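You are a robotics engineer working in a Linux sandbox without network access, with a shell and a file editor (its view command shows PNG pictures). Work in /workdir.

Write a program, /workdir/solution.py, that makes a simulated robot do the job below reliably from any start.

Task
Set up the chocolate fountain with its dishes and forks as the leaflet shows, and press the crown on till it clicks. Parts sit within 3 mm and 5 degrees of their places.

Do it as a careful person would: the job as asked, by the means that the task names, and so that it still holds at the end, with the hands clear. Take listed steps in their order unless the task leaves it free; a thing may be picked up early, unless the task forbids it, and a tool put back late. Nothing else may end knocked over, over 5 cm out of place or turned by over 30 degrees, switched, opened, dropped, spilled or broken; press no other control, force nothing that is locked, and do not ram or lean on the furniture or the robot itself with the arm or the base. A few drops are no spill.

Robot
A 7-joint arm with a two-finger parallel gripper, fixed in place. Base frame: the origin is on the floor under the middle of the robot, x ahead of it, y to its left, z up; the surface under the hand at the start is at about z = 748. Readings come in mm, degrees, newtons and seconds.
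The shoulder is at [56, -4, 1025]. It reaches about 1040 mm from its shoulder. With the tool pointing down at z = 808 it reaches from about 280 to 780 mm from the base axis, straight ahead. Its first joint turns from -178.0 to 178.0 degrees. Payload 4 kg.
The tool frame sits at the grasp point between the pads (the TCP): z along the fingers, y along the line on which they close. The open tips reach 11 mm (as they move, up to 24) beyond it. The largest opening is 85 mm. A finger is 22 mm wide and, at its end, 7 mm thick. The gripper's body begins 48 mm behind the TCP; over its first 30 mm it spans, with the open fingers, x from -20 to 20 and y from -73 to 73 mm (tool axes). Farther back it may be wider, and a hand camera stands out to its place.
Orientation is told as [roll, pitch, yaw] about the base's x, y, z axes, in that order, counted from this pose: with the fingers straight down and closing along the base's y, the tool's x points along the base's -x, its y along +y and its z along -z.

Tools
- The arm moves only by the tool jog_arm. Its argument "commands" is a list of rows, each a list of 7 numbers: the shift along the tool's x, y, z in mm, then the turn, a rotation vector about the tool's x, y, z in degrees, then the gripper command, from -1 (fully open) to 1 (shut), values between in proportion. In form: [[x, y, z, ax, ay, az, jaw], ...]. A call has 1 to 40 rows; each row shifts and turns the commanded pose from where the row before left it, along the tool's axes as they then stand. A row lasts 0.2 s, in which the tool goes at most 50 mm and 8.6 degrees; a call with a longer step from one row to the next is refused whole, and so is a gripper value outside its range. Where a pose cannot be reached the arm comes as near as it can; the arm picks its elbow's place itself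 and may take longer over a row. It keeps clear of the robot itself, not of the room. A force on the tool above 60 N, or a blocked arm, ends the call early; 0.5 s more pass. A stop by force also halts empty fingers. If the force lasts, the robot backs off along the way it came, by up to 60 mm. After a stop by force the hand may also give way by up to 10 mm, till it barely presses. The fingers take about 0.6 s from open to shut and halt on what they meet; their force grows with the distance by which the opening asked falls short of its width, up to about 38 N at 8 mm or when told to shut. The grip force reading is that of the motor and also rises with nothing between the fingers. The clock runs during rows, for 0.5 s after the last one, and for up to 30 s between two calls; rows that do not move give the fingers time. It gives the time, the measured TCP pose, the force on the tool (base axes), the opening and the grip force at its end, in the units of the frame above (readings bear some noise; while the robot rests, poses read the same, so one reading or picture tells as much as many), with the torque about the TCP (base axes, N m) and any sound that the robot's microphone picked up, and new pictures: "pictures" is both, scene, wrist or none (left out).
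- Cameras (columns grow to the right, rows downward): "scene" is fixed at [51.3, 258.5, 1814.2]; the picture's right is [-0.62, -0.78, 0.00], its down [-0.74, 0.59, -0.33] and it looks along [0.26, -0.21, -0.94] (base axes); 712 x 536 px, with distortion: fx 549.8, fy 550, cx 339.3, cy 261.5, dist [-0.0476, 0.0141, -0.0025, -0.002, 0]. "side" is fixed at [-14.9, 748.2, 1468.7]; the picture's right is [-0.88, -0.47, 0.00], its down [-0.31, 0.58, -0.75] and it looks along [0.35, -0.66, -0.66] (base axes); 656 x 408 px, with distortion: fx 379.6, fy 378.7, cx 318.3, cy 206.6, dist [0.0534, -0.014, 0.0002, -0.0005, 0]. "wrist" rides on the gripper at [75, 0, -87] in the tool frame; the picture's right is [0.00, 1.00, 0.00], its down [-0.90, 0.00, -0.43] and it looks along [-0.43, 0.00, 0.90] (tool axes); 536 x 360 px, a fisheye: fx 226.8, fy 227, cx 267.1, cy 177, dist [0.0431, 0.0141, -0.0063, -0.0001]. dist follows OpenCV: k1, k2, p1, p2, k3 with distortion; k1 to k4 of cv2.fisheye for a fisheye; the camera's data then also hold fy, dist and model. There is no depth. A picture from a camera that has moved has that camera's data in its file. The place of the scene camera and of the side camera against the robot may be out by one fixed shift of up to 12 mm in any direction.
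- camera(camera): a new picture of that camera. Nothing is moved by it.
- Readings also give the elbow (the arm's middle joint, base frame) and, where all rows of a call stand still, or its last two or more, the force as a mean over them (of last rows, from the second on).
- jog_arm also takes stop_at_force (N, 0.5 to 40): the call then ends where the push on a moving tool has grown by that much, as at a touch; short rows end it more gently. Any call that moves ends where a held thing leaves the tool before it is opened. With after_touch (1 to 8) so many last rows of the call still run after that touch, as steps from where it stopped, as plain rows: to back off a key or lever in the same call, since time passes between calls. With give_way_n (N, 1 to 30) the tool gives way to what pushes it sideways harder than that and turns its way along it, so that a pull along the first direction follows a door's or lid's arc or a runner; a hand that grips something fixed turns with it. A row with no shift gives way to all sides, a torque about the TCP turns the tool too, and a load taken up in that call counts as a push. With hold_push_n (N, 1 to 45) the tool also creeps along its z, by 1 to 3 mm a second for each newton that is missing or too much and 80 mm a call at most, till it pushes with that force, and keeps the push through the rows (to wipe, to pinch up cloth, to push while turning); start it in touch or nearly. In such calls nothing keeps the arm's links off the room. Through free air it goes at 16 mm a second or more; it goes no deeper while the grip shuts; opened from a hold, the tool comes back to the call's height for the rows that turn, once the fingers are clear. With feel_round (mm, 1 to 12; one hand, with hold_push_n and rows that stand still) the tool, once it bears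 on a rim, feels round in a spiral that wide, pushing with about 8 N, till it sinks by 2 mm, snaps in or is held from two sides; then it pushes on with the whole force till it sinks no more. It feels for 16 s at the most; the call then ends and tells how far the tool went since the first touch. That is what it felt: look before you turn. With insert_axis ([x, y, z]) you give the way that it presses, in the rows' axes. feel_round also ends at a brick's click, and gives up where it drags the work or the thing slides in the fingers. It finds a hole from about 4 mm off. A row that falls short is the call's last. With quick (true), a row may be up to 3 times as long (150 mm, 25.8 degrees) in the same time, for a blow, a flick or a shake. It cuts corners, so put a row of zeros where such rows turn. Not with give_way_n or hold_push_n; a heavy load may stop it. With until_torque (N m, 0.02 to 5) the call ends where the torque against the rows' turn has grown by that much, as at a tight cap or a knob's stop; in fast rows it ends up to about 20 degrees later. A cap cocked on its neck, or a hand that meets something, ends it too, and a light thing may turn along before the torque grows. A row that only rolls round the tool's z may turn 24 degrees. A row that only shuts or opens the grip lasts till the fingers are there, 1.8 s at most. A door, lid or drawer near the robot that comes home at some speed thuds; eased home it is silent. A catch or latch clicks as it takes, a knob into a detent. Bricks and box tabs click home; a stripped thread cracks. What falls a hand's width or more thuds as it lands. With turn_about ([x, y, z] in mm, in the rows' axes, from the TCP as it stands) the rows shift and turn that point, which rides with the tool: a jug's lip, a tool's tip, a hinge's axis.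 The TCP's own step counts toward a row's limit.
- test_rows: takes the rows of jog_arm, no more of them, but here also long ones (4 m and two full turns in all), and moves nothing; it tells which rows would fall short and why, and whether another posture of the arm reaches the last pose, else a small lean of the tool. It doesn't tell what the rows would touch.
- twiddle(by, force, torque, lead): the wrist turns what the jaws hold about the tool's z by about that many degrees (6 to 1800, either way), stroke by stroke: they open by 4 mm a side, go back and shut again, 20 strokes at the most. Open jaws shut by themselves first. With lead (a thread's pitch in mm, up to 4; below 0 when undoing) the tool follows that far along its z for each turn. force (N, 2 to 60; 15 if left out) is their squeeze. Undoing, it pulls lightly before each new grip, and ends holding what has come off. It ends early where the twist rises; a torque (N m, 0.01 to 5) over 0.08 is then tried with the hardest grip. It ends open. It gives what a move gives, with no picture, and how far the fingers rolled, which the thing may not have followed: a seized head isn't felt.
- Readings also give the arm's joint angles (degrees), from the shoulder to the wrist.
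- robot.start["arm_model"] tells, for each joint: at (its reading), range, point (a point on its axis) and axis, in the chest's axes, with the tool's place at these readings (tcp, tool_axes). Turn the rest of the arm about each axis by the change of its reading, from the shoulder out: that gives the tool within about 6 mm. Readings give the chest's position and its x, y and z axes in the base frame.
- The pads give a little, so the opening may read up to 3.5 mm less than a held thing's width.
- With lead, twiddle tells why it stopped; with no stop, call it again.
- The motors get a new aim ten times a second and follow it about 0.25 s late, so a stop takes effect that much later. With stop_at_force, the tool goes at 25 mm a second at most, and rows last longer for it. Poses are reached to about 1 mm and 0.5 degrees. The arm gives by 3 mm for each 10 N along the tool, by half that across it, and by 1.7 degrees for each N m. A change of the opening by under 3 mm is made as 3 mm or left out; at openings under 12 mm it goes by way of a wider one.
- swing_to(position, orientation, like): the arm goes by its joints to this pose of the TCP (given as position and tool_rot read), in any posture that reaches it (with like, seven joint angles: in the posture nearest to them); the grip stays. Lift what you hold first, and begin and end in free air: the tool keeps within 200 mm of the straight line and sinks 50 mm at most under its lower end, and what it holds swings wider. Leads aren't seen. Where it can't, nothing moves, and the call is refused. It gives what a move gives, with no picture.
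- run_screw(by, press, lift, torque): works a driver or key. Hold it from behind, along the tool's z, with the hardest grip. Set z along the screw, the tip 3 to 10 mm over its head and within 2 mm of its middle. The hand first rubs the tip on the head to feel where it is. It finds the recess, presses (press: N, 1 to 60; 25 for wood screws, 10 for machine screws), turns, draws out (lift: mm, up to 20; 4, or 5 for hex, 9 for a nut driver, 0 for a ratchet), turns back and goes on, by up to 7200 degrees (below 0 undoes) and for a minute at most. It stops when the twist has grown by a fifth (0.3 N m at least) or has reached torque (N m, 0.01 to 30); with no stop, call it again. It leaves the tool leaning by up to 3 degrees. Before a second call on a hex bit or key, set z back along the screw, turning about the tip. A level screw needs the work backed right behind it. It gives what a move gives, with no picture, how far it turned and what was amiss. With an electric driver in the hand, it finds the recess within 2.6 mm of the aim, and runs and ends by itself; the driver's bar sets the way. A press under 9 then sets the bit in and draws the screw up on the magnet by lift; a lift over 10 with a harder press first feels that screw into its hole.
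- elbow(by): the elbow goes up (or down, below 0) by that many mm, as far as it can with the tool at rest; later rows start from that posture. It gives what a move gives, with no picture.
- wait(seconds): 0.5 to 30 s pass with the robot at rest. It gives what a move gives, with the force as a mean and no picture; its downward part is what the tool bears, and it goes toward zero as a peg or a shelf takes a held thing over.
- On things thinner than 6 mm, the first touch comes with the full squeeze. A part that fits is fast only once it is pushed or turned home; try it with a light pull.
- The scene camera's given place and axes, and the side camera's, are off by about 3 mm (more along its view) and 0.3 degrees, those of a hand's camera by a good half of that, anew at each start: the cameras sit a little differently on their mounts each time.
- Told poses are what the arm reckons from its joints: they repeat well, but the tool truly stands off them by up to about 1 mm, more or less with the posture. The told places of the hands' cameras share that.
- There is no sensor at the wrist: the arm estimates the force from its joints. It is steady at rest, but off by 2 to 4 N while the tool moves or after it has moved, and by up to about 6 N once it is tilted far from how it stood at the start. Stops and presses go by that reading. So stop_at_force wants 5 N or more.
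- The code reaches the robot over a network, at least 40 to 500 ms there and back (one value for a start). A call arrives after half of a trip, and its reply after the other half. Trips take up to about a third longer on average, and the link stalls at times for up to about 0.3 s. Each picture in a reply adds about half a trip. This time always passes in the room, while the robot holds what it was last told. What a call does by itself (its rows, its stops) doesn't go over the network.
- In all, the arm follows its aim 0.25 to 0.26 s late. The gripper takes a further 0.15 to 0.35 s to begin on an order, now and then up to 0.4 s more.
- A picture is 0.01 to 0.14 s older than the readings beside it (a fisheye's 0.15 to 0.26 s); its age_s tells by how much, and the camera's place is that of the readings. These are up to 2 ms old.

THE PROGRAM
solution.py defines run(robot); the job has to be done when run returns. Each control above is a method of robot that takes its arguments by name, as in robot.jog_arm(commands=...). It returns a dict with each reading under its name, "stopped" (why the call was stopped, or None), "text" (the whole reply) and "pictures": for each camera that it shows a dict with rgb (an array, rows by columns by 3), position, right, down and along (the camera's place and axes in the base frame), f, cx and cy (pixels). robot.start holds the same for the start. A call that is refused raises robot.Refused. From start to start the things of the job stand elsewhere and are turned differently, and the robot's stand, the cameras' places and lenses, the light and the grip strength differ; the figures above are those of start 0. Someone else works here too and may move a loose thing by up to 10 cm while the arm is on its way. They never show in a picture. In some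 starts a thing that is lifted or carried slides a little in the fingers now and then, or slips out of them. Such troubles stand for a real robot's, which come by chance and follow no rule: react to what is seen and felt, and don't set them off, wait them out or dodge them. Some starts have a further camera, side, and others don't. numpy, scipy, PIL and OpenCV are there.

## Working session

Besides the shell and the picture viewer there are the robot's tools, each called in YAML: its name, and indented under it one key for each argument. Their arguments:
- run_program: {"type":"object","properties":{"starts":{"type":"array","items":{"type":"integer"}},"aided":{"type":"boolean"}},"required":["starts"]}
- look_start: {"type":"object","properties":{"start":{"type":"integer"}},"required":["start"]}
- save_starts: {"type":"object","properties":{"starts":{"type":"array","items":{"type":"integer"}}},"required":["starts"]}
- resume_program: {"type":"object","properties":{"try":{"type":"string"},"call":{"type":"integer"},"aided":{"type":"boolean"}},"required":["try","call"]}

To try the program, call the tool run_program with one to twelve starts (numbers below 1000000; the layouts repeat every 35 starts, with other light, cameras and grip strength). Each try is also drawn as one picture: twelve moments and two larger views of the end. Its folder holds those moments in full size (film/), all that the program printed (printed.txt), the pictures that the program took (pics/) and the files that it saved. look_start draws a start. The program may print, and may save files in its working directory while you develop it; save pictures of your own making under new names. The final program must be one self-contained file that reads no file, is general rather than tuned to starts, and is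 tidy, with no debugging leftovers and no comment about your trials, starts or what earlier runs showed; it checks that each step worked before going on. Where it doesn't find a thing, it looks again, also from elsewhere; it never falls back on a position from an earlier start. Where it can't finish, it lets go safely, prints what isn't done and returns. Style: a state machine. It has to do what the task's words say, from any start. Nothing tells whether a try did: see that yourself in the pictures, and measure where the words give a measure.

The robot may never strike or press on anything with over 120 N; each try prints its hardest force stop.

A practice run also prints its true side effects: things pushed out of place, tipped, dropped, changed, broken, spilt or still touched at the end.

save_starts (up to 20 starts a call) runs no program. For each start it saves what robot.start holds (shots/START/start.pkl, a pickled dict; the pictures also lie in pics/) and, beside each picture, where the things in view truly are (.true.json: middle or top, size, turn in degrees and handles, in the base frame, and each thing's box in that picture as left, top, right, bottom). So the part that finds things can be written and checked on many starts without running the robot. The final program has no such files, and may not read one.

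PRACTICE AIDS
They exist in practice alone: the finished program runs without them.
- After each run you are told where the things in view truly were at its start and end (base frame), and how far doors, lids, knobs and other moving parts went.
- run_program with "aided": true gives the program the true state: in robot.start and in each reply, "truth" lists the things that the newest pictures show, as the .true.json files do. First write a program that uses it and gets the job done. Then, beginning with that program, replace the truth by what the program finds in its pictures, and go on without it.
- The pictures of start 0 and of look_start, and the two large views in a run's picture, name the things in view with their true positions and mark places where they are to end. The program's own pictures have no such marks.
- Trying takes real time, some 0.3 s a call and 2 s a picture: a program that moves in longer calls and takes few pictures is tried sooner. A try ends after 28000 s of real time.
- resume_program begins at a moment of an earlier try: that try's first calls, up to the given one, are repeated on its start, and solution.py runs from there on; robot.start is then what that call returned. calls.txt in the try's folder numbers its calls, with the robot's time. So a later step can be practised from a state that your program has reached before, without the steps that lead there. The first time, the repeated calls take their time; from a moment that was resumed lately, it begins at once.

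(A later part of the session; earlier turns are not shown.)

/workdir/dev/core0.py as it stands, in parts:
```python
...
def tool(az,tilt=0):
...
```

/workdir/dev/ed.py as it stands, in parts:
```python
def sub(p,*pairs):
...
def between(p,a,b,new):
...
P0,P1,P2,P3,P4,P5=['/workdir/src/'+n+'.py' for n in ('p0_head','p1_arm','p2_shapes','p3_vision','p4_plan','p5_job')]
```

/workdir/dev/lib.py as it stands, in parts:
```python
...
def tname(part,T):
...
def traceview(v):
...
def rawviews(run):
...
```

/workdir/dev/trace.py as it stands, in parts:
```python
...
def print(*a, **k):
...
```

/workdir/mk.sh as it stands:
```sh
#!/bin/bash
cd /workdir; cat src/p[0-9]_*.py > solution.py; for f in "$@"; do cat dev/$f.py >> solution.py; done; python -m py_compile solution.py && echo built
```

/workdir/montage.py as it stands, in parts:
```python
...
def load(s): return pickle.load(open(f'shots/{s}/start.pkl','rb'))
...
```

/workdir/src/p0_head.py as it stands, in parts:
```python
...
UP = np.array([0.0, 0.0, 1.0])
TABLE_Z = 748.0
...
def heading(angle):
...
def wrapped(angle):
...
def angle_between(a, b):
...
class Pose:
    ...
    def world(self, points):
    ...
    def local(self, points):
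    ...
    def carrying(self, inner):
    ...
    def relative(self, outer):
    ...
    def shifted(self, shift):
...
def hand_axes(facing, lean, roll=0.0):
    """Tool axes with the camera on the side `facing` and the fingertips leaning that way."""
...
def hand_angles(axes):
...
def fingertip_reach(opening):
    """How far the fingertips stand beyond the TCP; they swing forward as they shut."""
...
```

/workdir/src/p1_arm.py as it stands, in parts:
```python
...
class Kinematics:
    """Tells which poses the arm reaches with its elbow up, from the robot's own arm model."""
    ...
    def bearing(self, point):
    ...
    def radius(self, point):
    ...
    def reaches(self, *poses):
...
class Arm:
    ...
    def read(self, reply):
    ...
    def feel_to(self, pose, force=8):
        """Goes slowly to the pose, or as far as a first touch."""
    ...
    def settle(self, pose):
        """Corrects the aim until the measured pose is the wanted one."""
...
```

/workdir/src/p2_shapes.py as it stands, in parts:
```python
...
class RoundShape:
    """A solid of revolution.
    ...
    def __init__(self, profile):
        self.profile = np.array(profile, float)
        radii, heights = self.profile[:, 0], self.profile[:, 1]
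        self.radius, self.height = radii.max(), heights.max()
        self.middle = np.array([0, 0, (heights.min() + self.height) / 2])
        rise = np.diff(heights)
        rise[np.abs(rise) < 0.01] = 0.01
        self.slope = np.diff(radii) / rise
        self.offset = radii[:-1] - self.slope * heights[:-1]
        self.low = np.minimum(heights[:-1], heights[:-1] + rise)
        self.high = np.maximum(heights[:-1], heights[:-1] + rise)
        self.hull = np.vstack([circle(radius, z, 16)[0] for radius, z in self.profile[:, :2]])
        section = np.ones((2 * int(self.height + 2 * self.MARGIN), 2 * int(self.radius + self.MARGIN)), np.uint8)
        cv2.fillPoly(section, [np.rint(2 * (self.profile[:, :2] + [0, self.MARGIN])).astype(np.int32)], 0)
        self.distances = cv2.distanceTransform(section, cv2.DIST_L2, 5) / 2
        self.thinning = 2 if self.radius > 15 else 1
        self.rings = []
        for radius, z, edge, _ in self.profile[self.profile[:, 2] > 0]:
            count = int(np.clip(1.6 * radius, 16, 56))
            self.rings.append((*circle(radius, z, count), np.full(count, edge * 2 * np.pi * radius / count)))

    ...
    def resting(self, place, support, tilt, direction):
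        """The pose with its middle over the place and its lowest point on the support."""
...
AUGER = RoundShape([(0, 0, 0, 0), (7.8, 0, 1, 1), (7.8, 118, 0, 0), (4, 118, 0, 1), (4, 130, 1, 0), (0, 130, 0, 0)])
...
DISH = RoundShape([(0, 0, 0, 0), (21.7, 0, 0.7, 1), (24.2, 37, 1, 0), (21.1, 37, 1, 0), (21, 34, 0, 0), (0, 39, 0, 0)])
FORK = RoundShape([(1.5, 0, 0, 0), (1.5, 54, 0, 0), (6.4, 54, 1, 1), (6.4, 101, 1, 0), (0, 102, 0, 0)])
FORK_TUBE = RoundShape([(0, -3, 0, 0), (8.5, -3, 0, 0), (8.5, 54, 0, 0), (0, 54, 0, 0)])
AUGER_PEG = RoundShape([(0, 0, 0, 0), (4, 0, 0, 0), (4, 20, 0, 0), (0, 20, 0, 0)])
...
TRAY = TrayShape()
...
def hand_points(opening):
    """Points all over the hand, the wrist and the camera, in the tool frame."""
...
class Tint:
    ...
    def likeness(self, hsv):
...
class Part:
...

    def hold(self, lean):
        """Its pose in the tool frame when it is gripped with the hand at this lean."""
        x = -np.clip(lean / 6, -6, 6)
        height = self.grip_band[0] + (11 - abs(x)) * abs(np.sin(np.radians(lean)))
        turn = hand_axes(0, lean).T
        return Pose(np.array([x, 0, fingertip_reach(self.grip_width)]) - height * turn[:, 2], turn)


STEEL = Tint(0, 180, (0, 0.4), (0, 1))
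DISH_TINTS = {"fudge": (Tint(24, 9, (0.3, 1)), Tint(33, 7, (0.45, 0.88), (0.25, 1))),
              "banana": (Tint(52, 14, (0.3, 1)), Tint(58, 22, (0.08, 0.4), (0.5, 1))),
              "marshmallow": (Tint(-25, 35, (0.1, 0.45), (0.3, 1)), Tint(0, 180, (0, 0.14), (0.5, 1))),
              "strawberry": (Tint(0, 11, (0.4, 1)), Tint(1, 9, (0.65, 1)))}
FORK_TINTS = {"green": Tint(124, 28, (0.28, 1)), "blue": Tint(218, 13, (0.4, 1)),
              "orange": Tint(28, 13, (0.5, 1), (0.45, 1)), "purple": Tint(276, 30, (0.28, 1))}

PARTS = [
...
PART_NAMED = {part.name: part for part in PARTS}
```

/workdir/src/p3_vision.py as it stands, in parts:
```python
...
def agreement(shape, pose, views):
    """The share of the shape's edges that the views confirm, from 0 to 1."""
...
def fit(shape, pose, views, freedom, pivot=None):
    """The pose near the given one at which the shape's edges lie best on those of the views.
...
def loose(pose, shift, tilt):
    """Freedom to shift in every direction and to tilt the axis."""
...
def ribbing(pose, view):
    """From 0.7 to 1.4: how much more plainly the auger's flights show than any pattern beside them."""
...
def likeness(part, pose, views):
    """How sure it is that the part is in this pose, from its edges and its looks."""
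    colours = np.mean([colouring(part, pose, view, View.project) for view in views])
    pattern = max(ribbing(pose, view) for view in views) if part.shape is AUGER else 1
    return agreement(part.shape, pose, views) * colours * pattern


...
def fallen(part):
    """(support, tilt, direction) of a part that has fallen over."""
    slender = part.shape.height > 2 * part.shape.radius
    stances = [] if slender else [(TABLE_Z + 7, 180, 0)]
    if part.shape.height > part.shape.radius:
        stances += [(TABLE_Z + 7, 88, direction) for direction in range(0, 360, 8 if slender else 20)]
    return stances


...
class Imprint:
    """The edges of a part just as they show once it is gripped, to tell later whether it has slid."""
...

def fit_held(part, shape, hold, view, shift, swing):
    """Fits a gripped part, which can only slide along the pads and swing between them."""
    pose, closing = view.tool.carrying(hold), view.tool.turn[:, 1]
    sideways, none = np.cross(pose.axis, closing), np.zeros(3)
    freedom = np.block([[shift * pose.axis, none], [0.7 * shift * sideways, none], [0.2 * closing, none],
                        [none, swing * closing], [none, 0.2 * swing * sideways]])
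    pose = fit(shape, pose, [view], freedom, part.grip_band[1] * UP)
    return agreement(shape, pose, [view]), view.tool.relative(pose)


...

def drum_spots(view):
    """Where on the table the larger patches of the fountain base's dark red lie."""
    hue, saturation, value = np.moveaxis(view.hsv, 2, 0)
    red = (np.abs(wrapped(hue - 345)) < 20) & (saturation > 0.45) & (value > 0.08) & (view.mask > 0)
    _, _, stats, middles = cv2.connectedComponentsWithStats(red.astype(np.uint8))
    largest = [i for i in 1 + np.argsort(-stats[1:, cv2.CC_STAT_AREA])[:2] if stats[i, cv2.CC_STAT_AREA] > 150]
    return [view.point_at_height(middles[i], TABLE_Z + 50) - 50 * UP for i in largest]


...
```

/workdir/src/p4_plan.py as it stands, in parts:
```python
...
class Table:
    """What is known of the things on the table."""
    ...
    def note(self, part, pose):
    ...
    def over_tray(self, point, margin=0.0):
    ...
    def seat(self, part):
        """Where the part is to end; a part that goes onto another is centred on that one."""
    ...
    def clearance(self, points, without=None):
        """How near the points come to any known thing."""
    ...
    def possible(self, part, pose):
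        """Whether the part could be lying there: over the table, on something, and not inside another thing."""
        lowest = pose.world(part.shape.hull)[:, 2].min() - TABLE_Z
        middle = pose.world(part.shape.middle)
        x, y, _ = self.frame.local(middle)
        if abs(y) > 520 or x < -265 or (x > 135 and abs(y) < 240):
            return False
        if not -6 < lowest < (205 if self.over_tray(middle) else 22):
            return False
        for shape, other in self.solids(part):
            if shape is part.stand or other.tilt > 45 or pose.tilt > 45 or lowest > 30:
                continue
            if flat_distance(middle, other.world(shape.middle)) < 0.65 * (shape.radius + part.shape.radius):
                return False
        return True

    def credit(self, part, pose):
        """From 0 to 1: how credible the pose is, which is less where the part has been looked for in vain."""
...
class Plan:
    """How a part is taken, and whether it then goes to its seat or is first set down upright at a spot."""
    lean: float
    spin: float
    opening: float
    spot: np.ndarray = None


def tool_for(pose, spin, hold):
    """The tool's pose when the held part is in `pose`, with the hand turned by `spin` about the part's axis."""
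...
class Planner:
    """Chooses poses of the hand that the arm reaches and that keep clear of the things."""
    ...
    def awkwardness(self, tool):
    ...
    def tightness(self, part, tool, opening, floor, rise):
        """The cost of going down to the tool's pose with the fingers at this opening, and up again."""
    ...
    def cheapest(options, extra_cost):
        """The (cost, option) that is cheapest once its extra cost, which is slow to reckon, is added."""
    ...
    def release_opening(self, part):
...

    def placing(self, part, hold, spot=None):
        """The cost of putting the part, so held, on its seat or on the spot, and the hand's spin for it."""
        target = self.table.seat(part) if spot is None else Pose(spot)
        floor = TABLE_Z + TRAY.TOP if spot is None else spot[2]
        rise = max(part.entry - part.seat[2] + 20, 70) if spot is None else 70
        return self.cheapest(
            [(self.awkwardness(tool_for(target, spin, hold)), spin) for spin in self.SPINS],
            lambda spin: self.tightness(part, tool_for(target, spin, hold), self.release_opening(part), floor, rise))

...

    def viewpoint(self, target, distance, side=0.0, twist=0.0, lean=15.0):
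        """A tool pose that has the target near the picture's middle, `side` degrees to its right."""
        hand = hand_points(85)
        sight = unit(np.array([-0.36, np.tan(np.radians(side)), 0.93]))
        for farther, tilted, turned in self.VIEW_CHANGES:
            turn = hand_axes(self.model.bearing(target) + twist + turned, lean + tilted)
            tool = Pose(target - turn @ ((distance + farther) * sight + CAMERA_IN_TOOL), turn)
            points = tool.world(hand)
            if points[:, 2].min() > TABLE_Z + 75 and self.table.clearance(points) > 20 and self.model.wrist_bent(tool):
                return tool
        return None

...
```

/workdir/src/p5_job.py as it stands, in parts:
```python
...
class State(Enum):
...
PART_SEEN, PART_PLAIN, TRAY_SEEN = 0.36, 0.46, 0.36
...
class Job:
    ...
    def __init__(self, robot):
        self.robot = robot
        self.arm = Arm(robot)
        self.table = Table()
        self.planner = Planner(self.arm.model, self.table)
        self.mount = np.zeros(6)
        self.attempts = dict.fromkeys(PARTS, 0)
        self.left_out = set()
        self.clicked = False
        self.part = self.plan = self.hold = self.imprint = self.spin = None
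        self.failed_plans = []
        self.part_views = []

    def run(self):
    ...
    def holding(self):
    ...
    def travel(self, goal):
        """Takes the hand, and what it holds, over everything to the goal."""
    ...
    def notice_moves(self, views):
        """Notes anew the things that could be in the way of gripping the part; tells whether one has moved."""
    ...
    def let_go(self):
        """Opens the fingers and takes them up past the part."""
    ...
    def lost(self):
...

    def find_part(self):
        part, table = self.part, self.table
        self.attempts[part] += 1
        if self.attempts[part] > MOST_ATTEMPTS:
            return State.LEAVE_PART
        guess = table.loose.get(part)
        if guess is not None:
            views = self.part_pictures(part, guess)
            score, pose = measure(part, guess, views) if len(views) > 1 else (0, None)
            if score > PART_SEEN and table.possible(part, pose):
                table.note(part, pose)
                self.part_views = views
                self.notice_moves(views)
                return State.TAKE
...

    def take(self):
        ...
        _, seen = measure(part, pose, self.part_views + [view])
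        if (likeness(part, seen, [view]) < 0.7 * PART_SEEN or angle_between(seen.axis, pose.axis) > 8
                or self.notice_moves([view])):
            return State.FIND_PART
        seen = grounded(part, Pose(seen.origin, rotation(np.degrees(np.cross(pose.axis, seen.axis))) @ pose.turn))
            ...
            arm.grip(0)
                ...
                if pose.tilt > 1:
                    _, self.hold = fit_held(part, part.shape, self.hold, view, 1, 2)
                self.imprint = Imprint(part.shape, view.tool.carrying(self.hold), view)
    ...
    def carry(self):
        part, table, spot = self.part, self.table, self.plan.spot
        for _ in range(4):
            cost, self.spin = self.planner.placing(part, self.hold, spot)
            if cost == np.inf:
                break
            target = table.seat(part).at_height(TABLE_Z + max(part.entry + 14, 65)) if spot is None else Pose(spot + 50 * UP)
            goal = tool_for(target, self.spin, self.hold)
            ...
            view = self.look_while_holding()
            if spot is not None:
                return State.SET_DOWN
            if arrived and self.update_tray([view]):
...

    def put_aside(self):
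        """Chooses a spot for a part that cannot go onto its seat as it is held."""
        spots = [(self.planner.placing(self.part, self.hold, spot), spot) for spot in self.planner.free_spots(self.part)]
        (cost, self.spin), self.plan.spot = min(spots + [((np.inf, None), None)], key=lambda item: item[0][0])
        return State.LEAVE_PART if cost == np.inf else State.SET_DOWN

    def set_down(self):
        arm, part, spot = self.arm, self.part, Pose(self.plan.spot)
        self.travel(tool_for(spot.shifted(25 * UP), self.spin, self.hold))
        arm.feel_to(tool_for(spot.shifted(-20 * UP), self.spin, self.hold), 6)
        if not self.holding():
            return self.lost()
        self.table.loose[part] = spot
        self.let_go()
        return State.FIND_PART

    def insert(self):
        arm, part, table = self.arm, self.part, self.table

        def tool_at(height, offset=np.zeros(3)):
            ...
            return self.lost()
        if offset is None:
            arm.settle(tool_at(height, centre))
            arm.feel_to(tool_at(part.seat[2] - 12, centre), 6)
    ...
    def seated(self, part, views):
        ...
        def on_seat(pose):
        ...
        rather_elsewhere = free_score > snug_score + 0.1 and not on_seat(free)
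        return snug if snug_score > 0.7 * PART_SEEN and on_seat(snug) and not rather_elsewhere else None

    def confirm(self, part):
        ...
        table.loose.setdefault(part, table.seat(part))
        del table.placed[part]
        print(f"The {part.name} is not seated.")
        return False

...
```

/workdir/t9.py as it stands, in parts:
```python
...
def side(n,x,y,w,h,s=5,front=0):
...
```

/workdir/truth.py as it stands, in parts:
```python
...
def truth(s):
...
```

```bash
cd /workdir && mkdir -p bak/018 && cp src/*.py bak/018/ && cat dev/ed.py && cat > /tmp/e.py <<'E'
exec(open('dev/ed.py').read())
# --- held parts
between(P3,'def fit_held(','def drum_spots(','''def fit_held(part, shape, hold, view, slide, shift, swing):
    """Fits a gripped part, which can only slide along its axis, shift along the pads and swing between them."""
    pose, closing = view.tool.carrying(hold), view.tool.turn[:, 1]
    sideways, none = np.cross(pose.axis, closing), np.zeros(3)
    freedom = np.block([[slide * pose.axis, none], [shift * sideways, none], [0.2 * closing, none],
                        [none, swing * closing], [none, 0.2 * swing * sideways]])
    pose = fit(shape, pose, [view], freedom, part.grip_band[1] * UP)
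    return agreement(shape, pose, [view]), view.tool.relative(pose)


def measure_held(part, imprint, hold, view):
    """The part's pose in the tool frame, allowing that it has slid or swung between the pads.

    A slender part shows few edges, so it takes much better evidence to believe that it has swung.
    """
    pivot, slender = part.grip_band[1] * UP, part.shape.slender

    def merit(result):
        score, pose = result
        slid = np.linalg.norm(pose.world(pivot) - hold.world(pivot))
        return score - 0.003 * slid - 0.006 * min(angle_between(pose.axis, hold.axis), 10)

    def moved(swings, shift, swing):
        guesses = [hold.moved(np.r_[-slide * hold.axis, 0, turn, 0], hold.world(pivot))
                   for slide in (-5, 0, 5, 10, 16) for turn in swings]
        return max((fit_held(part, imprint, guess, view, 2.5, shift, swing) for guess in guesses), key=merit)

    best = fit_held(part, imprint, hold, view, 0.4, 0.3, 0.2 if slender else 0.7)
    for result, margin in ((moved([0], 0.4, 0.1), 0.05), (moved([0, -7, 7, -18, 18], 1.75, 3.5), 0.2 if slender else 0.03)):
        if merit(result) > merit(best) + margin:
            best = result
    return best


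''')
sub(P2,'''        self.middle = np.array([0, 0, (heights''','''        self.slender = self.height > 2 * self.radius
        self.middle = np.array([0, 0, (heights''')
sub(P3,'''    slender = part.shape.height > 2 * part.shape.radius
''','''    slender = part.shape.slender
''')
sub(P5,'fit_held(part, part.shape, self.hold, view, 1, 2)','fit_held(part, part.shape, self.hold, view, 1, 0.7, 2)')
E
python /tmp/e.py; cat > dev/heldeval.py <<'E'
exec(open('dev/lib.py').read())
H=pickle.load(open('dev/held.pkl','rb')); R=[]
for run,i,*vs in H[int(sys.argv[1])::2]:
    g=traceview(vs[0]); part=g.part; hold=hold0=traceview(vs[1]).hold
    im=Imprint(part.shape,g.tool.carrying(hold),g)
    try: n=tname(part,g.truth)
    except: continue
    c0=g.tool.local(np.array(g.truth[n]['centre']))
    for k,v in enumerate(vs[1:3]):
        v=traceview(v)
        if n not in v.truth or abs(v.opening-part.grip_width)>6: continue
        true=v.tool.local(np.array(v.truth[n]['centre']))-c0
        s,hold=measure_held(part,im,hold,v)
        if k: R.append((run,i+1+k,part.name,true,hold.origin-hold0.origin,angle_between(hold.axis,hold0.axis)))
pickle.dump(R,open(f'/tmp/held{sys.argv[1]}.pkl','wb'))
E
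cat > dev/heldsum.py <<'E'
exec(open('dev/lib.py').read())
R=sum([pickle.load(open(f'/tmp/held{i}.pkl','rb')) for i in (0,1)],[])
for k in ('basin','auger','tower','tier','crown','dish','fork'):
    Q=sorted([r for r in R if k in r[2]],key=lambda r:-abs(r[4][0]-r[3][0])); e=np.array([r[4]-r[3] for r in Q])
    print(k,len(Q),'rms',np.sqrt((e**2).mean(0)).round(2),'max',np.abs(e).max(0).round(1),[(r[0][-3:],round(float(r[4][0]-r[3][0]),1),round(float(r[5]),1)) for r in Q[:3]])
E
export OMP_NUM_THREADS=1; python dev/heldeval.py 0 & python dev/heldeval.py 1; wait; python dev/heldsum.py
```

```text
def sub(p,*pairs):
    s=open(p).read()
    for a,b in zip(pairs[::2],pairs[1::2]):
        assert s.count(a)==1,(p,a,s.count(a)); s=s.replace(a,b)
    open(p,'w').write(s)
def between(p,a,b,new):
    s=open(p).read(); i=s.index(a); j=s.index(b,i+1) if b else len(s); open(p,'w').write(s[:i]+new+s[j:])
P0,P1,P2,P3,P4,P5=['/workdir/src/'+n+'.py' for n in ('p0_head','p1_arm','p2_shapes','p3_vision','p4_plan','p5_job')]
basin 37 rms [0.45 0.5  0.38] max [1.1 1.2 0.9] [('127', -1.1, 0.1), ('109', 1.1, 0.2), ('t68', 0.8, 0.3)]
auger 35 rms [0.64 0.34 0.48] max [1.4 0.7 1.7] [('172', -1.4, 0.0), ('t76', 1.2, 0.1), ('t82', 1.1, 0.1)]
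tower 35 rms [0.67 0.54 0.6 ] max [1.7 1.2 1.9] [('112', -1.7, 0.0), ('105', 1.4, 0.2), ('127', -1.2, 0.0)]
tier 105 rms [0.54 0.51 0.6 ] max [1.5 2.  1.9] [('129', 1.5, 0.2), ('105', 1.4, 0.1), ('208', 1.1, 0.2)]
crown 34 rms [1.22 0.5  1.17] max [3.4 1.8 3.2] [('158', 3.4, 2.5), ('118', 2.9, 2.1), ('166', 2.6, 1.8)]
dish 146 rms [0.75 0.56 0.7 ] max [2.6 1.5 2. ] [('121', -2.6, 2.0), ('166', 2.6, 0.8), ('126', 2.5, 1.4)]
fork 146 rms [0.61 0.47 0.52] max [4.4 1.2 2.3] [('124', -4.4, 3.8), ('158', 1.7, 0.0), ('t68', -1.3, 0.0)]
```

```bash
cd /workdir && cat > /tmp/e.py <<'E'
exec(open('dev/ed.py').read())
sub(P3,'''    for result, margin in ((moved([0], 0.4, 0.1), 0.05), (moved([0, -7, 7, -18, 18], 1.75, 3.5), 0.2 if slender else 0.03)):
        if merit(result) > merit(best) + margin:
            best = result
    return best
''','''    if slender:
        slid = moved([0], 0.4, 0.1)
        best = slid if merit(slid) > best[0] + 0.05 else best
    swung = moved([0, -7, 7, -18, 18], 1.75, 3.5)
    return swung if merit(swung) > best[0] + (0.25 if slender else 0.06) else best
''')
E
python /tmp/e.py; export OMP_NUM_THREADS=1; python dev/heldeval.py 0 & python dev/heldeval.py 1; wait; python dev/heldsum.py
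```

```text
basin 37 rms [0.44 0.5  0.38] max [1.1 1.2 0.9] [('127', -1.1, 0.1), ('109', 1.1, 0.2), ('t68', 0.8, 0.2)]
auger 35 rms [0.6  0.34 0.48] max [1.2 0.7 1.7] [('t76', 1.2, 0.1), ('t82', 1.1, 0.1), ('t68', 1.0, 0.2)]
tower 35 rms [0.66 0.55 0.6 ] max [1.7 1.2 1.9] [('112', -1.7, 0.0), ('105', 1.4, 0.2), ('127', -1.2, 0.0)]
tier 105 rms [0.55 0.51 0.57] max [1.5 2.  1.4] [('129', 1.5, 0.2), ('105', 1.4, 0.1), ('124', 1.2, 0.1)]
crown 34 rms [0.56 0.51 0.62] max [1.1 1.7 2.3] [('126', -1.1, 2.4), ('166', 1.0, 0.5), ('t82', 0.9, 0.5)]
dish 146 rms [0.68 0.55 0.68] max [2.8 1.5 1.5] [('t82', -2.8, 2.6), ('126', 2.4, 1.2), ('166', 1.8, 0.2)]
fork 146 rms [0.49 0.47 0.48] max [1.7 1.2 1.3] [('158', 1.7, 0.0), ('129', 1.2, 0.0), ('126', 1.1, 0.0)]
```

```bash
cd /workdir && cat > /tmp/e.py <<'E'
exec(open('dev/ed.py').read())
# --- shapes
sub(P2,'''FORK_TUBE = ''','''FORK_SHAFT = RoundShape([(0, 6, 0, 0), (1.5, 6, 0, 1), (1.5, 50, 0, 0), (0, 50, 0, 0)])
FORK_TUBE = ''')
between(P2,'''    def hold(self, lean):''','''STEEL =''','''    def hold(self, lean):
        """Its pose in the tool frame when it is gripped with the hand at this lean.

        Gripped from the side, it has the pads' leading corner pass its axis by less than its radius.
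        """
        x, turn = -np.clip(lean / 6, -6, 6), hand_axes(0, lean).T
        sin, cos = abs(turn[0, 2]), -turn[2, 2]
        height = self.grip_band[0] + (11 - abs(x)) * sin
        origin = np.array([x, 0, fingertip_reach(self.grip_width)]) - height * turn[:, 2]
        if abs(lean) > 50:
            passing = max(17 * cos, -5 * cos) - min(self.grip_width / 2 - 1.5, 10)
            origin += passing * np.sign(lean) * turn[:, 0]
        return Pose(origin, turn)


''')
# --- vision
sub(P3,'''    pattern = max(ribbing(pose, view) for view in views) if part.shape is AUGER else 1
    return agreement(part.shape, pose, views) * colours * pattern
''','''    marks = 1
    if part.shape is AUGER:
        marks = max(ribbing(pose, view) for view in views)
    elif part.shape is FORK and pose.tilt > 45:
        marks = 0.6 + agreement(FORK_SHAFT, pose, views)
    return agreement(part.shape, pose, views) * colours * marks
''')
# --- table and planner
sub(P4,'''        if not -6 < lowest < (205 if self.over_tray(middle) else 22):
            return False
''','''        least = 4 if self.over_tray(middle, -part.shape.radius) and not part.shape.slender else -6
        if not least < lowest < (205 if self.over_tray(middle) else 22):
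            return False
''','''    """How a part is taken, and whether it then goes to its seat or is first set down upright at a spot."""''',
'''    """How a part is taken, and the pose in which it is set down for a new grip, unless it goes to its seat."""''',
'''    spot: np.ndarray = None''','''    rest: Pose = None''')
between(P4,'''    def placing(self''','''    def viewpoint(''','''    def placing(self, part, hold, rest=None):
        """The cost of putting the part, so held, on its seat or down in the rest pose, and the hand's spin for it."""
        target = rest or self.table.seat(part)
        floor = TABLE_Z + TRAY.TOP if rest is None else rest.world(part.shape.hull)[:, 2].min() - 1
        rise = max(part.entry - part.seat[2] + 20, 70) if rest is None else 70
        return self.cheapest(
            [(self.awkwardness(tool_for(target, spin, hold)), spin) for spin in self.SPINS],
            lambda spin: self.tightness(part, tool_for(target, spin, hold), self.release_opening(part), floor, rise))

    def rests(self, part, lying):
        """Poses of the part at the free spots: upright, or on its side with its top toward the arm."""
        shape, poses = part.shape, []
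        for owner, spot in self.table.spots.items():
            if owner.shape.radius < (min(shape.height, 55) if lying else shape.radius):
                continue
            pose = shape.resting(spot, spot[2], 90, self.model.bearing(spot) + 180) if lying else Pose(spot)
            if self.table.clearance(np.vstack([pose.world(shape.hull), pose.world(shape.middle)]), part) > 12:
                poses.append(pose)
        return poses

    def best_rest(self, part, hold, lying):
        """The cost, the spin and the pose for setting the part down, so held."""
        ways = [(*self.placing(part, hold, rest), rest) for rest in self.rests(part, lying)]
        return min(ways + [(np.inf, None, None)], key=lambda way: way[0])

    def delivery(self, part, lean):
        """The cost of going on with the part held at this lean, and the pose in which it is set down, if any."""
        best, least, most = part.leans
        hold, ways = part.hold(lean), [(np.inf, None)]
        if least <= lean <= most:
            ways.append((((lean - best) / 15) ** 2 + self.placing(part, hold)[0], None))
        tilt = self.table.loose[part].tilt
        for lying, detour, helps in ((False, 12, tilt > 1 and not part.stand), (True, 40, tilt > 45 and part.shape.tips)):
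            if helps and min(way[0] for way in ways) > detour:
                cost, _, rest = self.best_rest(part, hold, lying)
                ways.append((detour + cost, rest))
        return min(ways, key=lambda way: way[0])

    def taking(self, part, avoided):
        """The best plan for the part where it lies, unlike those to be avoided; None if there is none."""
        pose, deliveries, options = self.table.loose[part], {}, []
        floor = pose.world(part.shape.hull)[:, 2].min() - 1
        most = 65 if pose.tilt < 45 else 120
        for lean, spin in product(range(-most, most + 1, 5), self.SPINS):
            cost = self.awkwardness(tool_for(pose, spin, part.hold(lean))) + min(((lean - part.leans[0]) / 15) ** 2, 12)
            cost += sum(6 for plan in avoided if abs(wrapped(plan.spin - spin)) < 20)
            options += [(cost + (8 - margin) / 3, Plan(lean, spin, min(part.grip_width + 2 * margin, 85)))
                        for margin in (8, 4.5)]

        def extra_cost(plan):
            tool = tool_for(pose, plan.spin, part.hold(plan.lean))
            cost = self.tightness(part, tool, plan.opening, floor, 110)
            if cost == np.inf:
                return cost
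            if plan.lean not in deliveries:
                deliveries[plan.lean] = self.delivery(part, plan.lean)
            onward, plan.rest = deliveries[plan.lean]
            return cost + onward - min(((plan.lean - part.leans[0]) / 15) ** 2, 12)

        return self.cheapest(options, extra_cost)[1]

''')
sub(P2,'''        self.slender = self.height > 2 * self.radius
''','''        self.tips, self.slender = self.height > self.radius, self.height > 2 * self.radius
''')
sub(P3,'''    if part.shape.height > part.shape.radius:
''','''    if part.shape.tips:
''')
# --- job
sub(P5,'''        part, table, spot = self.part, self.table, self.plan.spot
''','''        part, table, rest = self.part, self.table, self.plan.rest
''','''self.planner.placing(part, self.hold, spot)
            if cost''','''self.planner.placing(part, self.hold, rest)
            if cost''','''if spot is None else Pose(spot + 50 * UP)''','''if rest is None else rest.shifted(50 * UP)''',
'''            if spot is not None:
''','''            if rest is not None:
''')
between(P5,'''    def put_aside(self):''','''    def insert(self):''','''    def put_aside(self):
        """Chooses where to set down a part that cannot go on as it is held."""
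        for lying in (True,) if self.part.stand else (False, True):
            cost, self.spin, self.plan.rest = self.planner.best_rest(self.part, self.hold, lying)
            if cost < np.inf:
                return State.SET_DOWN
        return State.LEAVE_PART

    def set_down(self):
        rest = self.plan.rest
        self.travel(tool_for(rest.shifted(25 * UP), self.spin, self.hold))
        self.arm.feel_to(tool_for(rest.shifted(-20 * UP), self.spin, self.hold), 6)
        if not self.holding():
            return self.lost()
        self.table.loose[self.part] = rest
        self.let_go()
        return State.FIND_PART

''')
sub(P5,'''            if score > PART_SEEN and table.possible(part, pose):
                table.note(part, pose)
                self.part_views = views
''','''            if pose and table.possible(part, pose) and score > PART_SEEN * max(table.credit(part, pose), 0.7):
                table.note(part, pose)
                self.part_views, self.part_score = views, score
''','''        self.part_views = []
''','''        self.part_views, self.part_score = [], 0.0
        self.felt_home = set()
''','''    def find_part(self):
''','''    def find_part(self):
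        """A faint close look is believed only where a wider search has led back to the same place."""
''','''        if (likeness(part, seen, [view]) < 0.7 * PART_SEEN or angle_between(seen.axis, pose.axis) > 8
                or self.notice_moves([view])):
''','''        if (likeness(part, seen, [view]) < 0.6 * min(self.part_score, PART_PLAIN)
                or angle_between(seen.axis, pose.axis) > 8 or self.notice_moves([view])):
''','''        if offset is None:
            arm.settle(''','''        if offset is not None:
            self.felt_home.add(part)
        else:
            arm.settle(''','''        return snug if snug_score > 0.7 * PART_SEEN and on_seat(snug) and not rather_elsewhere else None
''','''        least = PART_SEEN * (0.5 if part in self.felt_home else 0.7)
        return snug if snug_score > least and on_seat(snug) and not rather_elsewhere else None
''','''        del table.placed[part]
''','''        del table.placed[part]
        self.felt_home.discard(part)
''')
E
python /tmp/e.py && ./mk.sh trace && cat dev/plans.py | head -30
```

```text
built
exec(open('dev/lib.py').read())
for run in sys.argv[1:]:
    V=rawviews(run); st=int(run.split('start')[1])
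    start=pickle.load(open(f'shots/{st%35}/start.pkl','rb')); model=Kinematics(start)
    print('==',run)
    last={}
    for i,v in enumerate(V):
        if v['part'] and not v['hold'] and v['part'] in v['loose'] and v['opening']<80 and v['part'] not in last: last[v['part']]=i
    frame=[Pose(*v['tray']) for v in V if v['tray']][0]
    for n,i in last.items():
        v=V[i]; T=Table(); T.frame=frame; T.tray=Pose(*v['tray']); T.placed={PART_NAMED[k]:Pose(*p) for k,p in v['placed'].items()}
        for k,p in V[list(last.values())[0]]['loose'].items(): T.note(PART_NAMED[k],Pose(*p))
        T.loose={}
        for k,p in v['loose'].items(): T.note(PART_NAMED[k],Pose(*p))
        P=Planner(model,T); part=PART_NAMED[n]; t0=time.time(); plan=P.taking(part,[]); t0=time.time()-t0
        ko=Table.KEEP_OUT; Table.KEEP_OUT=(((2000,0,0),(2001,1,1)),); old=P.taking(part,[]); Table.KEEP_OUT=ko
        vp=[P.viewpoint(T.loose[part].world(part.shape.middle),150+part.shape.height/2+part.shape.radius/2,*d) for d in [(20,0,12),(-20,0,12)]]
        f=lambda p: p and (p.lean,float(p.spin),p.spot is not None,hand_angles(tool_for(T.loose[part],p.spin,part.hold(p.lean)).turn).round().tolist())
        if f(plan)!=f(old) or any(p is None or abs(frame.local(p.origin)[1])>440 for p in vp): print(n,frame.local(T.loose[part].origin),round(T.loose[part].tilt),f(old),'->',f(plan),f'{t0:.1f}s',[p and (frame.local(p.world(CAMERA_IN_TOOL))-frame.local(T.loose[part].origin)).round() for p in vp])
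```

```bash
cd /workdir && cat > dev/lying.py <<'E'
exec(open('dev/lib.py').read())
run,name,tilt,count=sys.argv[1],sys.argv[2],float(sys.argv[3]),int(sys.argv[4])
V=rawviews(run); st=int(run.split('start')[1]); model=Kinematics(pickle.load(open(f'shots/{st%35}/start.pkl','rb')))
part=PART_NAMED[name]; first=[v for v in V if v['loose'] and v['part']][0]; v=[v for v in V if v['part']==name and v['hold']][-1]
T=Table(); T.frame=T.tray=Pose(*v['tray']); T.placed={PART_NAMED[k]:Pose(*p) for k,p in v['placed'].items()}
for k,p in first['loose'].items(): T.note(PART_NAMED[k],Pose(*p))
T.loose={}
for k,p in v['loose'].items(): T.note(PART_NAMED[k],Pose(*p))
P=Planner(model,T); rng=np.random.default_rng(1); out=[]
while len(out)<count:
    xy=[rng.uniform(-200,130),rng.uniform(-420,300),0]; c=T.frame.world(xy)
    pose=part.shape.resting(c,TABLE_Z+(16 if T.over_tray(c) else 12),tilt,rng.uniform(0,360))
    if T.clearance(pose.world(part.shape.hull),part)<3: continue
    T.loose[part]=pose; s=''; t0=time.time()
    for step in range(4):
        plan=P.taking(part,[])
        if plan is None: s+=' NONE'; break
        s+=f' {plan.lean}'+('' if plan.rest is None else f'>t{plan.rest.tilt:.0f}')
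        if plan.rest is None: break
        T.loose[part]=plan.rest
    out.append(f'({xy[0]:.0f},{xy[1]:.0f}){s} {time.time()-t0:.0f}s')
print(name,tilt,' | '.join(out))
E
export OMP_NUM_THREADS=1; (python dev/lying.py 018_start166 "orange fork" 90 16; python dev/lying.py 018_start166 "green fork" 90 10; python dev/lying.py 018_start166 "tower" 88 8) & (python dev/lying.py 018_start167 "auger" 90 10; python dev/lying.py 018_start167 "banana dish" 180 8;  python dev/lying.py 018_start167 "crown" 100 8; python dev/lying.py 018_start167 "banana dish" 86 8); wait
```

```text
auger 90.0 (113,-195) -75>t90 -75>t90 -75>t90 -75>t90 7s | (-191,123) 55 1s | (-50,-323) NONE 3s | (-133,-231) 55 3s | (-107,-71) NONE 2s | (117,102) -75>t90 -75>t90 -75>t90 -75>t90 7s | (-109,-304) NONE 2s | (-30,-337) -70>t90 -75>t90 -75>t90 -75>t90 6s | (56,21) NONE 2s | (-187,-39) 55 1s
banana dish 180.0 (-31,264) NONE 2s | (113,-195) NONE 2s | (73,-125) NONE 2s | (-191,123) NONE 2s | (-91,148) NONE 2s | (-133,-231) NONE 2s | (117,102) NONE 2s | (-187,-39) NONE 2s
orange fork 90.0 (-31,264) NONE 1s | (113,-195) -115>t90 -120>t90 -120>t90 -120>t90 7s | (-50,-323) NONE 2s | (-133,-231) 55 2s | (117,102) -90>t90 -100>t90 -120>t90 -120>t90 6s | (-109,-304) NONE 1s | (-187,-39) 55 2s | (-179,42) 55 3s | (-4,-233) NONE 2s | (-151,170) -115>t90 -120>t90 -120>t90 -120>t90 6s | (60,-282) NONE 2s | (-137,-361) -120>t90 -120>t90 -120>t90 -120>t90 7s | (84,211) 55 2s | (-110,-415) 55 2s | (38,182) -80>t90 -120>t90 -120>t90 -120>t90 6s | (118,-312) -95>t90 -120>t90 -120>t90 -120>t90 5s
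green fork 90.0 (-31,264) NONE 1s | (113,-195) -115>t90 -120>t90 -120>t90 -120>t90 6s | (-50,-323) NONE 2s | (-133,-231) 55 2s | (117,102) 55 2s | (-109,-304) NONE 1s | (-187,-39) 55 2s | (-179,42) 55 3s | (-4,-233) NONE 2s | (-151,170) -115>t90 -120>t90 -120>t90 -120>t90 6s
crown 100.0 (-31,264) -105>t90 -25 11s | (113,-195) -105>t90 -25 13s | (73,-125) -100>t90 -25 13s | (-191,123) -45>t0 10 13s | (-91,148) -80>t90 -45>t0 10 15s | (-133,-231) -45>t0 10 12s | (-107,-71) -105>t90 -25 13s | (117,102) 65>t0 10 11s
tower 88.0 (113,-195) -45>t0 15 11s | (73,-125) NONE 3s | (-191,123) -45>t0 15 13s | (-91,148) 60>t0 15 11s | (117,102) -60>t0 15 13s | (-187,-39) -45>t0 15 12s | (-179,42) -45>t0 15 13s | (60,-282) 55>t0 15 13s
banana dish 86.0 (-31,264) -105>t90 -30 7s | (113,-195) -50>t0 5 9s | (73,-125) -50>t0 5 8s | (-191,123) -25 2s | (-91,148) 60>t0 5 4s | (-133,-231) -35 10s | (117,102) -50>t0 5 9s | (-187,-39) -25 2s/workdir/src/p4_plan.py:190: UserWarning: Gimbal lock detected. Setting third angle to zero since it is not possible to uniquely determine all angles.
  cost = self.awkwardness(tool_for(pose, spin, part.hold(lean))) + min(((lean - part.leans[0]) / 15) ** 2, 12)
/workdir/src/p4_plan.py:117: UserWarning: Gimbal lock detected. Setting third angle to zero since it is not possible to uniquely determine all angles.
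  twist = self.model.twist(tool)
/workdir/src/p4_plan.py:190: UserWarning: Gimbal lock detected. Setting third angle to zero since it is not possible to uniquely determine all angles.
  cost = self.awkwardness(tool_for(pose, spin, part.hold(lean))) + min(((lean - part.leans[0]) / 15) ** 2, 12)
/workdir/src/p4_plan.py:117: UserWarning: Gimbal lock detected. Setting third angle to zero since it is not possible to uniquely determine all angles.
  twist = self.model.twist(tool)
/workdir/src/p4_plan.py:152: UserWarning: Gimbal lock detected. Setting third angle to zero since it is not possible to uniquely determine all angles.
  [(self.awkwardness(tool_for(target, spin, hold)), spin) for spin in self.SPINS],
/workdir/src/p4_plan.py:152: UserWarning: Gimbal lock detected. Setting third angle to zero since it is not possible to uniquely determine all angles.
  [(self.awkwardness(tool_for(target, spin, hold)), spin) for spin in self.SPINS],
/workdir/src/p4_plan.py:152: UserWarning: Gimbal lock detected. Setting third angle to zero since it is not possible to uniquely determine all angles.
  [(self.awkwardness(tool_for(target, spin, hold)), spin) for spin in self.SPINS],
/workdir/src/p4_plan.py:117: UserWarning: Gimbal lock detected. Setting third angle to zero since it is not possible to uniquely determine all angles.
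  twist = self.model.twist(tool)
/workdir/src/p4_plan.py:152: UserWarning: Gimbal lock detected. Setting third angle to zero since it is not possible to uniquely determine all angles.
  [(self.awkwardness(tool_for(target, spin, hold)), spin) for spin in self.SPINS],
/workdir/src/p4_plan.py:117: UserWarning: Gimbal lock detected. Setting third angle to zero since it is not possible to uniquely determine all angles.
  twist = self.model.twist(tool)
/workdir/src/p4_plan.py:190: UserWarning: Gimbal lock detected. Setting third angle to zero since it is not possible to uniquely determine all angles.
  cost = self.awkwardness(tool_for(pose, spin, part.hold(lean))) + min(((lean - part.leans[0]) / 15) ** 2, 12)
/workdir/src/p4_plan.py:190: UserWarning: Gimbal lock detected. Setting third angle to zero since it is not possible to uniquely determine all angles.
  cost = self.awkwardness(tool_for(pose, spin, part.hold(lean))) + min(((lean - part.leans[0]) / 15) ** 2, 12)
/workdir/src/p4_plan.py:117: UserWarning: Gimbal lock detected. Setting third angle to zero since it is not possible to uniquely determine all angles.
  twist = self.model.twist(tool)
/workdir/src/p4_plan.py:152: UserWarning: Gimbal lock detected. Setting third angle to zero since it is not possible to uniquely determine all angles.
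  [(self.awkwardness(tool_for(target, spin, hold)), spin) for spin in self.SPINS],
/workdir/src/p4_plan.py:152: UserWarning: Gimbal lock detected. Setting third angle to zero since it is not possible to uniquely determine all angles.
  [(self.awkwardness(tool_for(target, spin, hold)), spin) for spin in self.SPINS],
/workdir/src/p4_plan.py:117: UserWarning: Gimbal lock detected. Setting third angle to zero since it is not possible to uniquely determine all angles.
  twist = self.model.twist(tool)
/workdir/src/p4_plan.py:152: UserWarning: Gimbal lock detected. Setting third angle to zero since it is not possible to uniquely determine all angles.
  [(self.awkwardness(tool_for(target, spin, hold)), spin) for spin in self.SPINS],
/workdir/src/p4_plan.py:117: UserWarning: Gimbal lock detected. Setting third angle to zero since it is not possible to uniquely determine all angles.
  twist = self.model.twist(tool)
/workdir/src/p4_plan.py:190: UserWarning: Gimbal lock detected. Setting third angle to zero since it is not possible to uniquely determine all angles.
  cost = self.awkwardness(tool_for(pose, spin, part.hold(lean))) + min(((lean - part.leans[0]) / 15) ** 2, 12)
```

```bash
cd /workdir && cat > /tmp/e.py <<'E'
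exec(open('dev/ed.py').read())
between(P0,'def hand_angles(','def fingertip_reach','''def hand_angles(axes):
    """The facing, lean and roll that give these tool axes."""
    facing, lean = np.arctan2(axes[0, 1], -axes[1, 1]), np.arctan2(axes[2, 0], -axes[2, 2])
    return np.degrees([facing, lean, -np.arcsin(np.clip(axes[2, 1], -1, 1))])


''')
between(P4,'    def rests(self','    def delivery(','''    def rests(self, part, lying):
        """Poses of the part at the free spots, upright or on its side."""
        shape, poses = part.shape, []
        for owner, spot in self.table.spots.items():
            if not lying and owner.shape.radius >= shape.radius:
                poses.append(Pose(spot))
            elif lying and owner.shape.radius >= 60:
                poses += [shape.resting(spot, spot[2], 90, self.model.bearing(spot) + turn) for turn in (-70, 70)]
        return [pose for pose in poses
                if self.table.clearance(pose.world(np.vstack([shape.hull, shape.middle])), part) > 12]

    def best_rest(self, part, hold, lying):
        """The cost, the spin and the pose for setting the part down, so held, where it can be gripped anew."""
        ways, next_hold = [(np.inf, None, None)], part.hold(55 if lying else part.leans[0])
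        for rest in self.rests(part, lying):
            cost, spin = self.placing(part, hold, rest)
            if cost < min(way[0] for way in ways):
                ways.append((cost + self.placing(part, next_hold, rest)[0], spin, rest))
        return min(ways, key=lambda way: way[0])

''')
E
python /tmp/e.py; cat > /tmp/a.py <<'E'
sys_argv=None
import sys; sys.argv=['','018_start166','orange fork','90','0']
exec(open('dev/lying.py').read())
for a in ((30,20,10),(-170,-50,-30),(100,65,5)): print(hand_angles(hand_axes(*a)))
def why(part,pose,leans):
    T.loose[part]=pose; floor=pose.world(part.shape.hull)[:,2].min()-1
    for lean in leans:
        c,spin=min((P.awkwardness(tool_for(pose,s,part.hold(lean))),s) for s in P.SPINS); tool=tool_for(pose,spin,part.hold(lean))
        o=tool.world(hand_points(part.grip_width+9)); s=tool.world(hand_points(part.grip_width))
        print(lean,round(c,1),hand_angles(tool.turn).round(),'low',(o[:,2].min()-floor).round(1),(s[:,2].min()-floor).round(1),'room',round(T.clearance(o,part),1),model.reaches(tool),P.delivery(part,lean)[0] if c<99 else '')
rng=np.random.default_rng(1); xy=[rng.uniform(-200,130),rng.uniform(-420,300),0]; print(xy)
why(part,FORK.resting(T.frame.world(xy),760,90,rng.uniform(0,360)),(-90,-65,55,65,90,110))
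d=PART_NAMED['banana dish']; del T.placed[d]
why(d,DISH.resting(T.frame.world(xy),760,180,0),(-120,-115,115,120))
E
python /tmp/a.py
```

```text
orange fork 90.0 
[30. 20. 10.]
[-170.  -50.  -30.]
[100.  65.   5.]
[-31.098863848915272, 264.33386135467345, 0]
-90 inf [  52. -180.   -0.] low -332.9 -332.9 room 48.5 False 
-65 inf [  52. -155.   -0.] low -324.5 -324.5 room 48.5 False 
55 0.1 [ 52. -35.  -0.] low 2.6 2.4 room 6.3 False 12.903842452846288
65 0.1 [ 52. -25.  -0.] low 2.6 2.4 room 47.2 True 20.459958241289428
90 0.1 [52.  0. -0.] low 2.7 2.4 room 48.5 True 41.77677388903988
110 0.1 [52. 20. -0.] low 2.6 2.4 room 48.5 True 41.804606046770694
-120 2.8 [75. 60. -0.] low 5.8 4.9 room 15.7 True 43.703073644543764
-115 4.0 [75. 65. -0.] low 4.8 4.1 room 12.4 True 43.71403612757919
115 4.0 [ 75. -65.  -0.] low -37.0 -37.0 room 8.3 False 42.09003433800185
120 2.8 [ 75. -60.  -0.] low -25.2 -25.2 room 10.9 False 42.09708204582432
```

```bash
cd /workdir && export OMP_NUM_THREADS=1; (python dev/lying.py 018_start166 "orange fork" 90 16; python dev/lying.py 018_start166 "green fork" 90 10) & (python dev/lying.py 018_start167 "auger" 90 10; python dev/lying.py 018_start167 "banana dish" 180 6); wait
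```

```text
auger 90.0 (113,-195) NONE 2s | (-191,123) 55 1s | (-50,-323) NONE 2s | (-133,-231) 55 4s | (-107,-71) NONE 3s | (117,102) NONE 3s | (-109,-304) NONE 2s | (-30,-337) NONE 1s | (56,21) NONE 2s | (-187,-39) 55 0s
orange fork 90.0 (-31,264) 70>t90 55 4s | (113,-195) -110>t90 55 6s | (-50,-323) NONE 2s | (-133,-231) 55 4s | (117,102) -90>t90 55 4s | (-109,-304) 100>t90 55 3s | (-187,-39) 55 4s | (-179,42) 55 4s | (-4,-233) NONE 2s | (-151,170) -110>t90 55 4s | (60,-282) NONE 2s | (-137,-361) 80>t90 55 6s | (84,211) 55 4s | (-110,-415) 55 4s | (38,182) 70>t90 55 5s | (118,-312) -95>t90 55 4s
banana dish 180.0 (-31,264) -120>t90 55>t0 5 14s | (113,-195) -120>t90 55>t0 5 15s | (73,-125) -120>t90 55>t0 5 15s | (-191,123) -120>t90 55>t0 5 15s | (-91,148) -120>t90 55>t0 5 16s | (-133,-231) NONE 2s
green fork 90.0 (-31,264) 70>t90 55 4s | (113,-195) -115>t90 55 6s | (-50,-323) NONE 2s | (-133,-231) 55 4s | (117,102) 55 4s | (-109,-304) 105>t90 55 4s | (-187,-39) 55 4s | (-179,42) 55 5s | (-4,-233) NONE 2s | (-151,170) -115>t90 55 4s
```

```bash
cd /workdir && cat > /tmp/e.py <<'E'
exec(open('dev/ed.py').read())
sub(P4,'''                poses += [shape.resting(spot, spot[2], 90, self.model.bearing(spot) + turn) for turn in (-70, 70)]
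''','''                bearing = self.model.bearing(spot)
                poses += [shape.resting(spot - 35 * heading(bearing), spot[2], 90, bearing + turn) for turn in (-90, 90)]
''')
E
python /tmp/e.py; export OMP_NUM_THREADS=1; (python dev/lying.py 018_start167 "orange fork" 90 6; python dev/lying.py 018_start170 "auger" 90 6) & (python dev/lying.py 018_start167 "auger" 90 8; python dev/lying.py 018_start167 "banana dish" 180 2); wait; ./mk.sh trace drop
```

```text
auger 90.0 (113,-195) NONE 3s | (-191,123) 55 2s | (-50,-323) NONE 2s | (-133,-231) 55 4s | (-107,-71) NONE 3s | (117,102) NONE 3s | (-109,-304) NONE 2s | (-30,-337) NONE 2s
orange fork 90.0 (-31,264) 100>t90 55 5s | (113,-195) -85>t90 55 6s | (-50,-323) NONE 2s | (-133,-231) 55 4s | (117,102) NONE 2s | (-109,-304) 100>t90 55 6s
auger 90.0 (113,-195) -80>t90 60 6s | (-191,123) 55 0s | (-50,-323) NONE 2s | (-133,-231) NONE 2s | (-107,-71) 120>t90 60 6s | (117,102) 65 3s
banana dish 180.0 (-31,264) -120>t90 50>t0 5 18s | (113,-195) -120>t90 50>t0 5 18s
built
```

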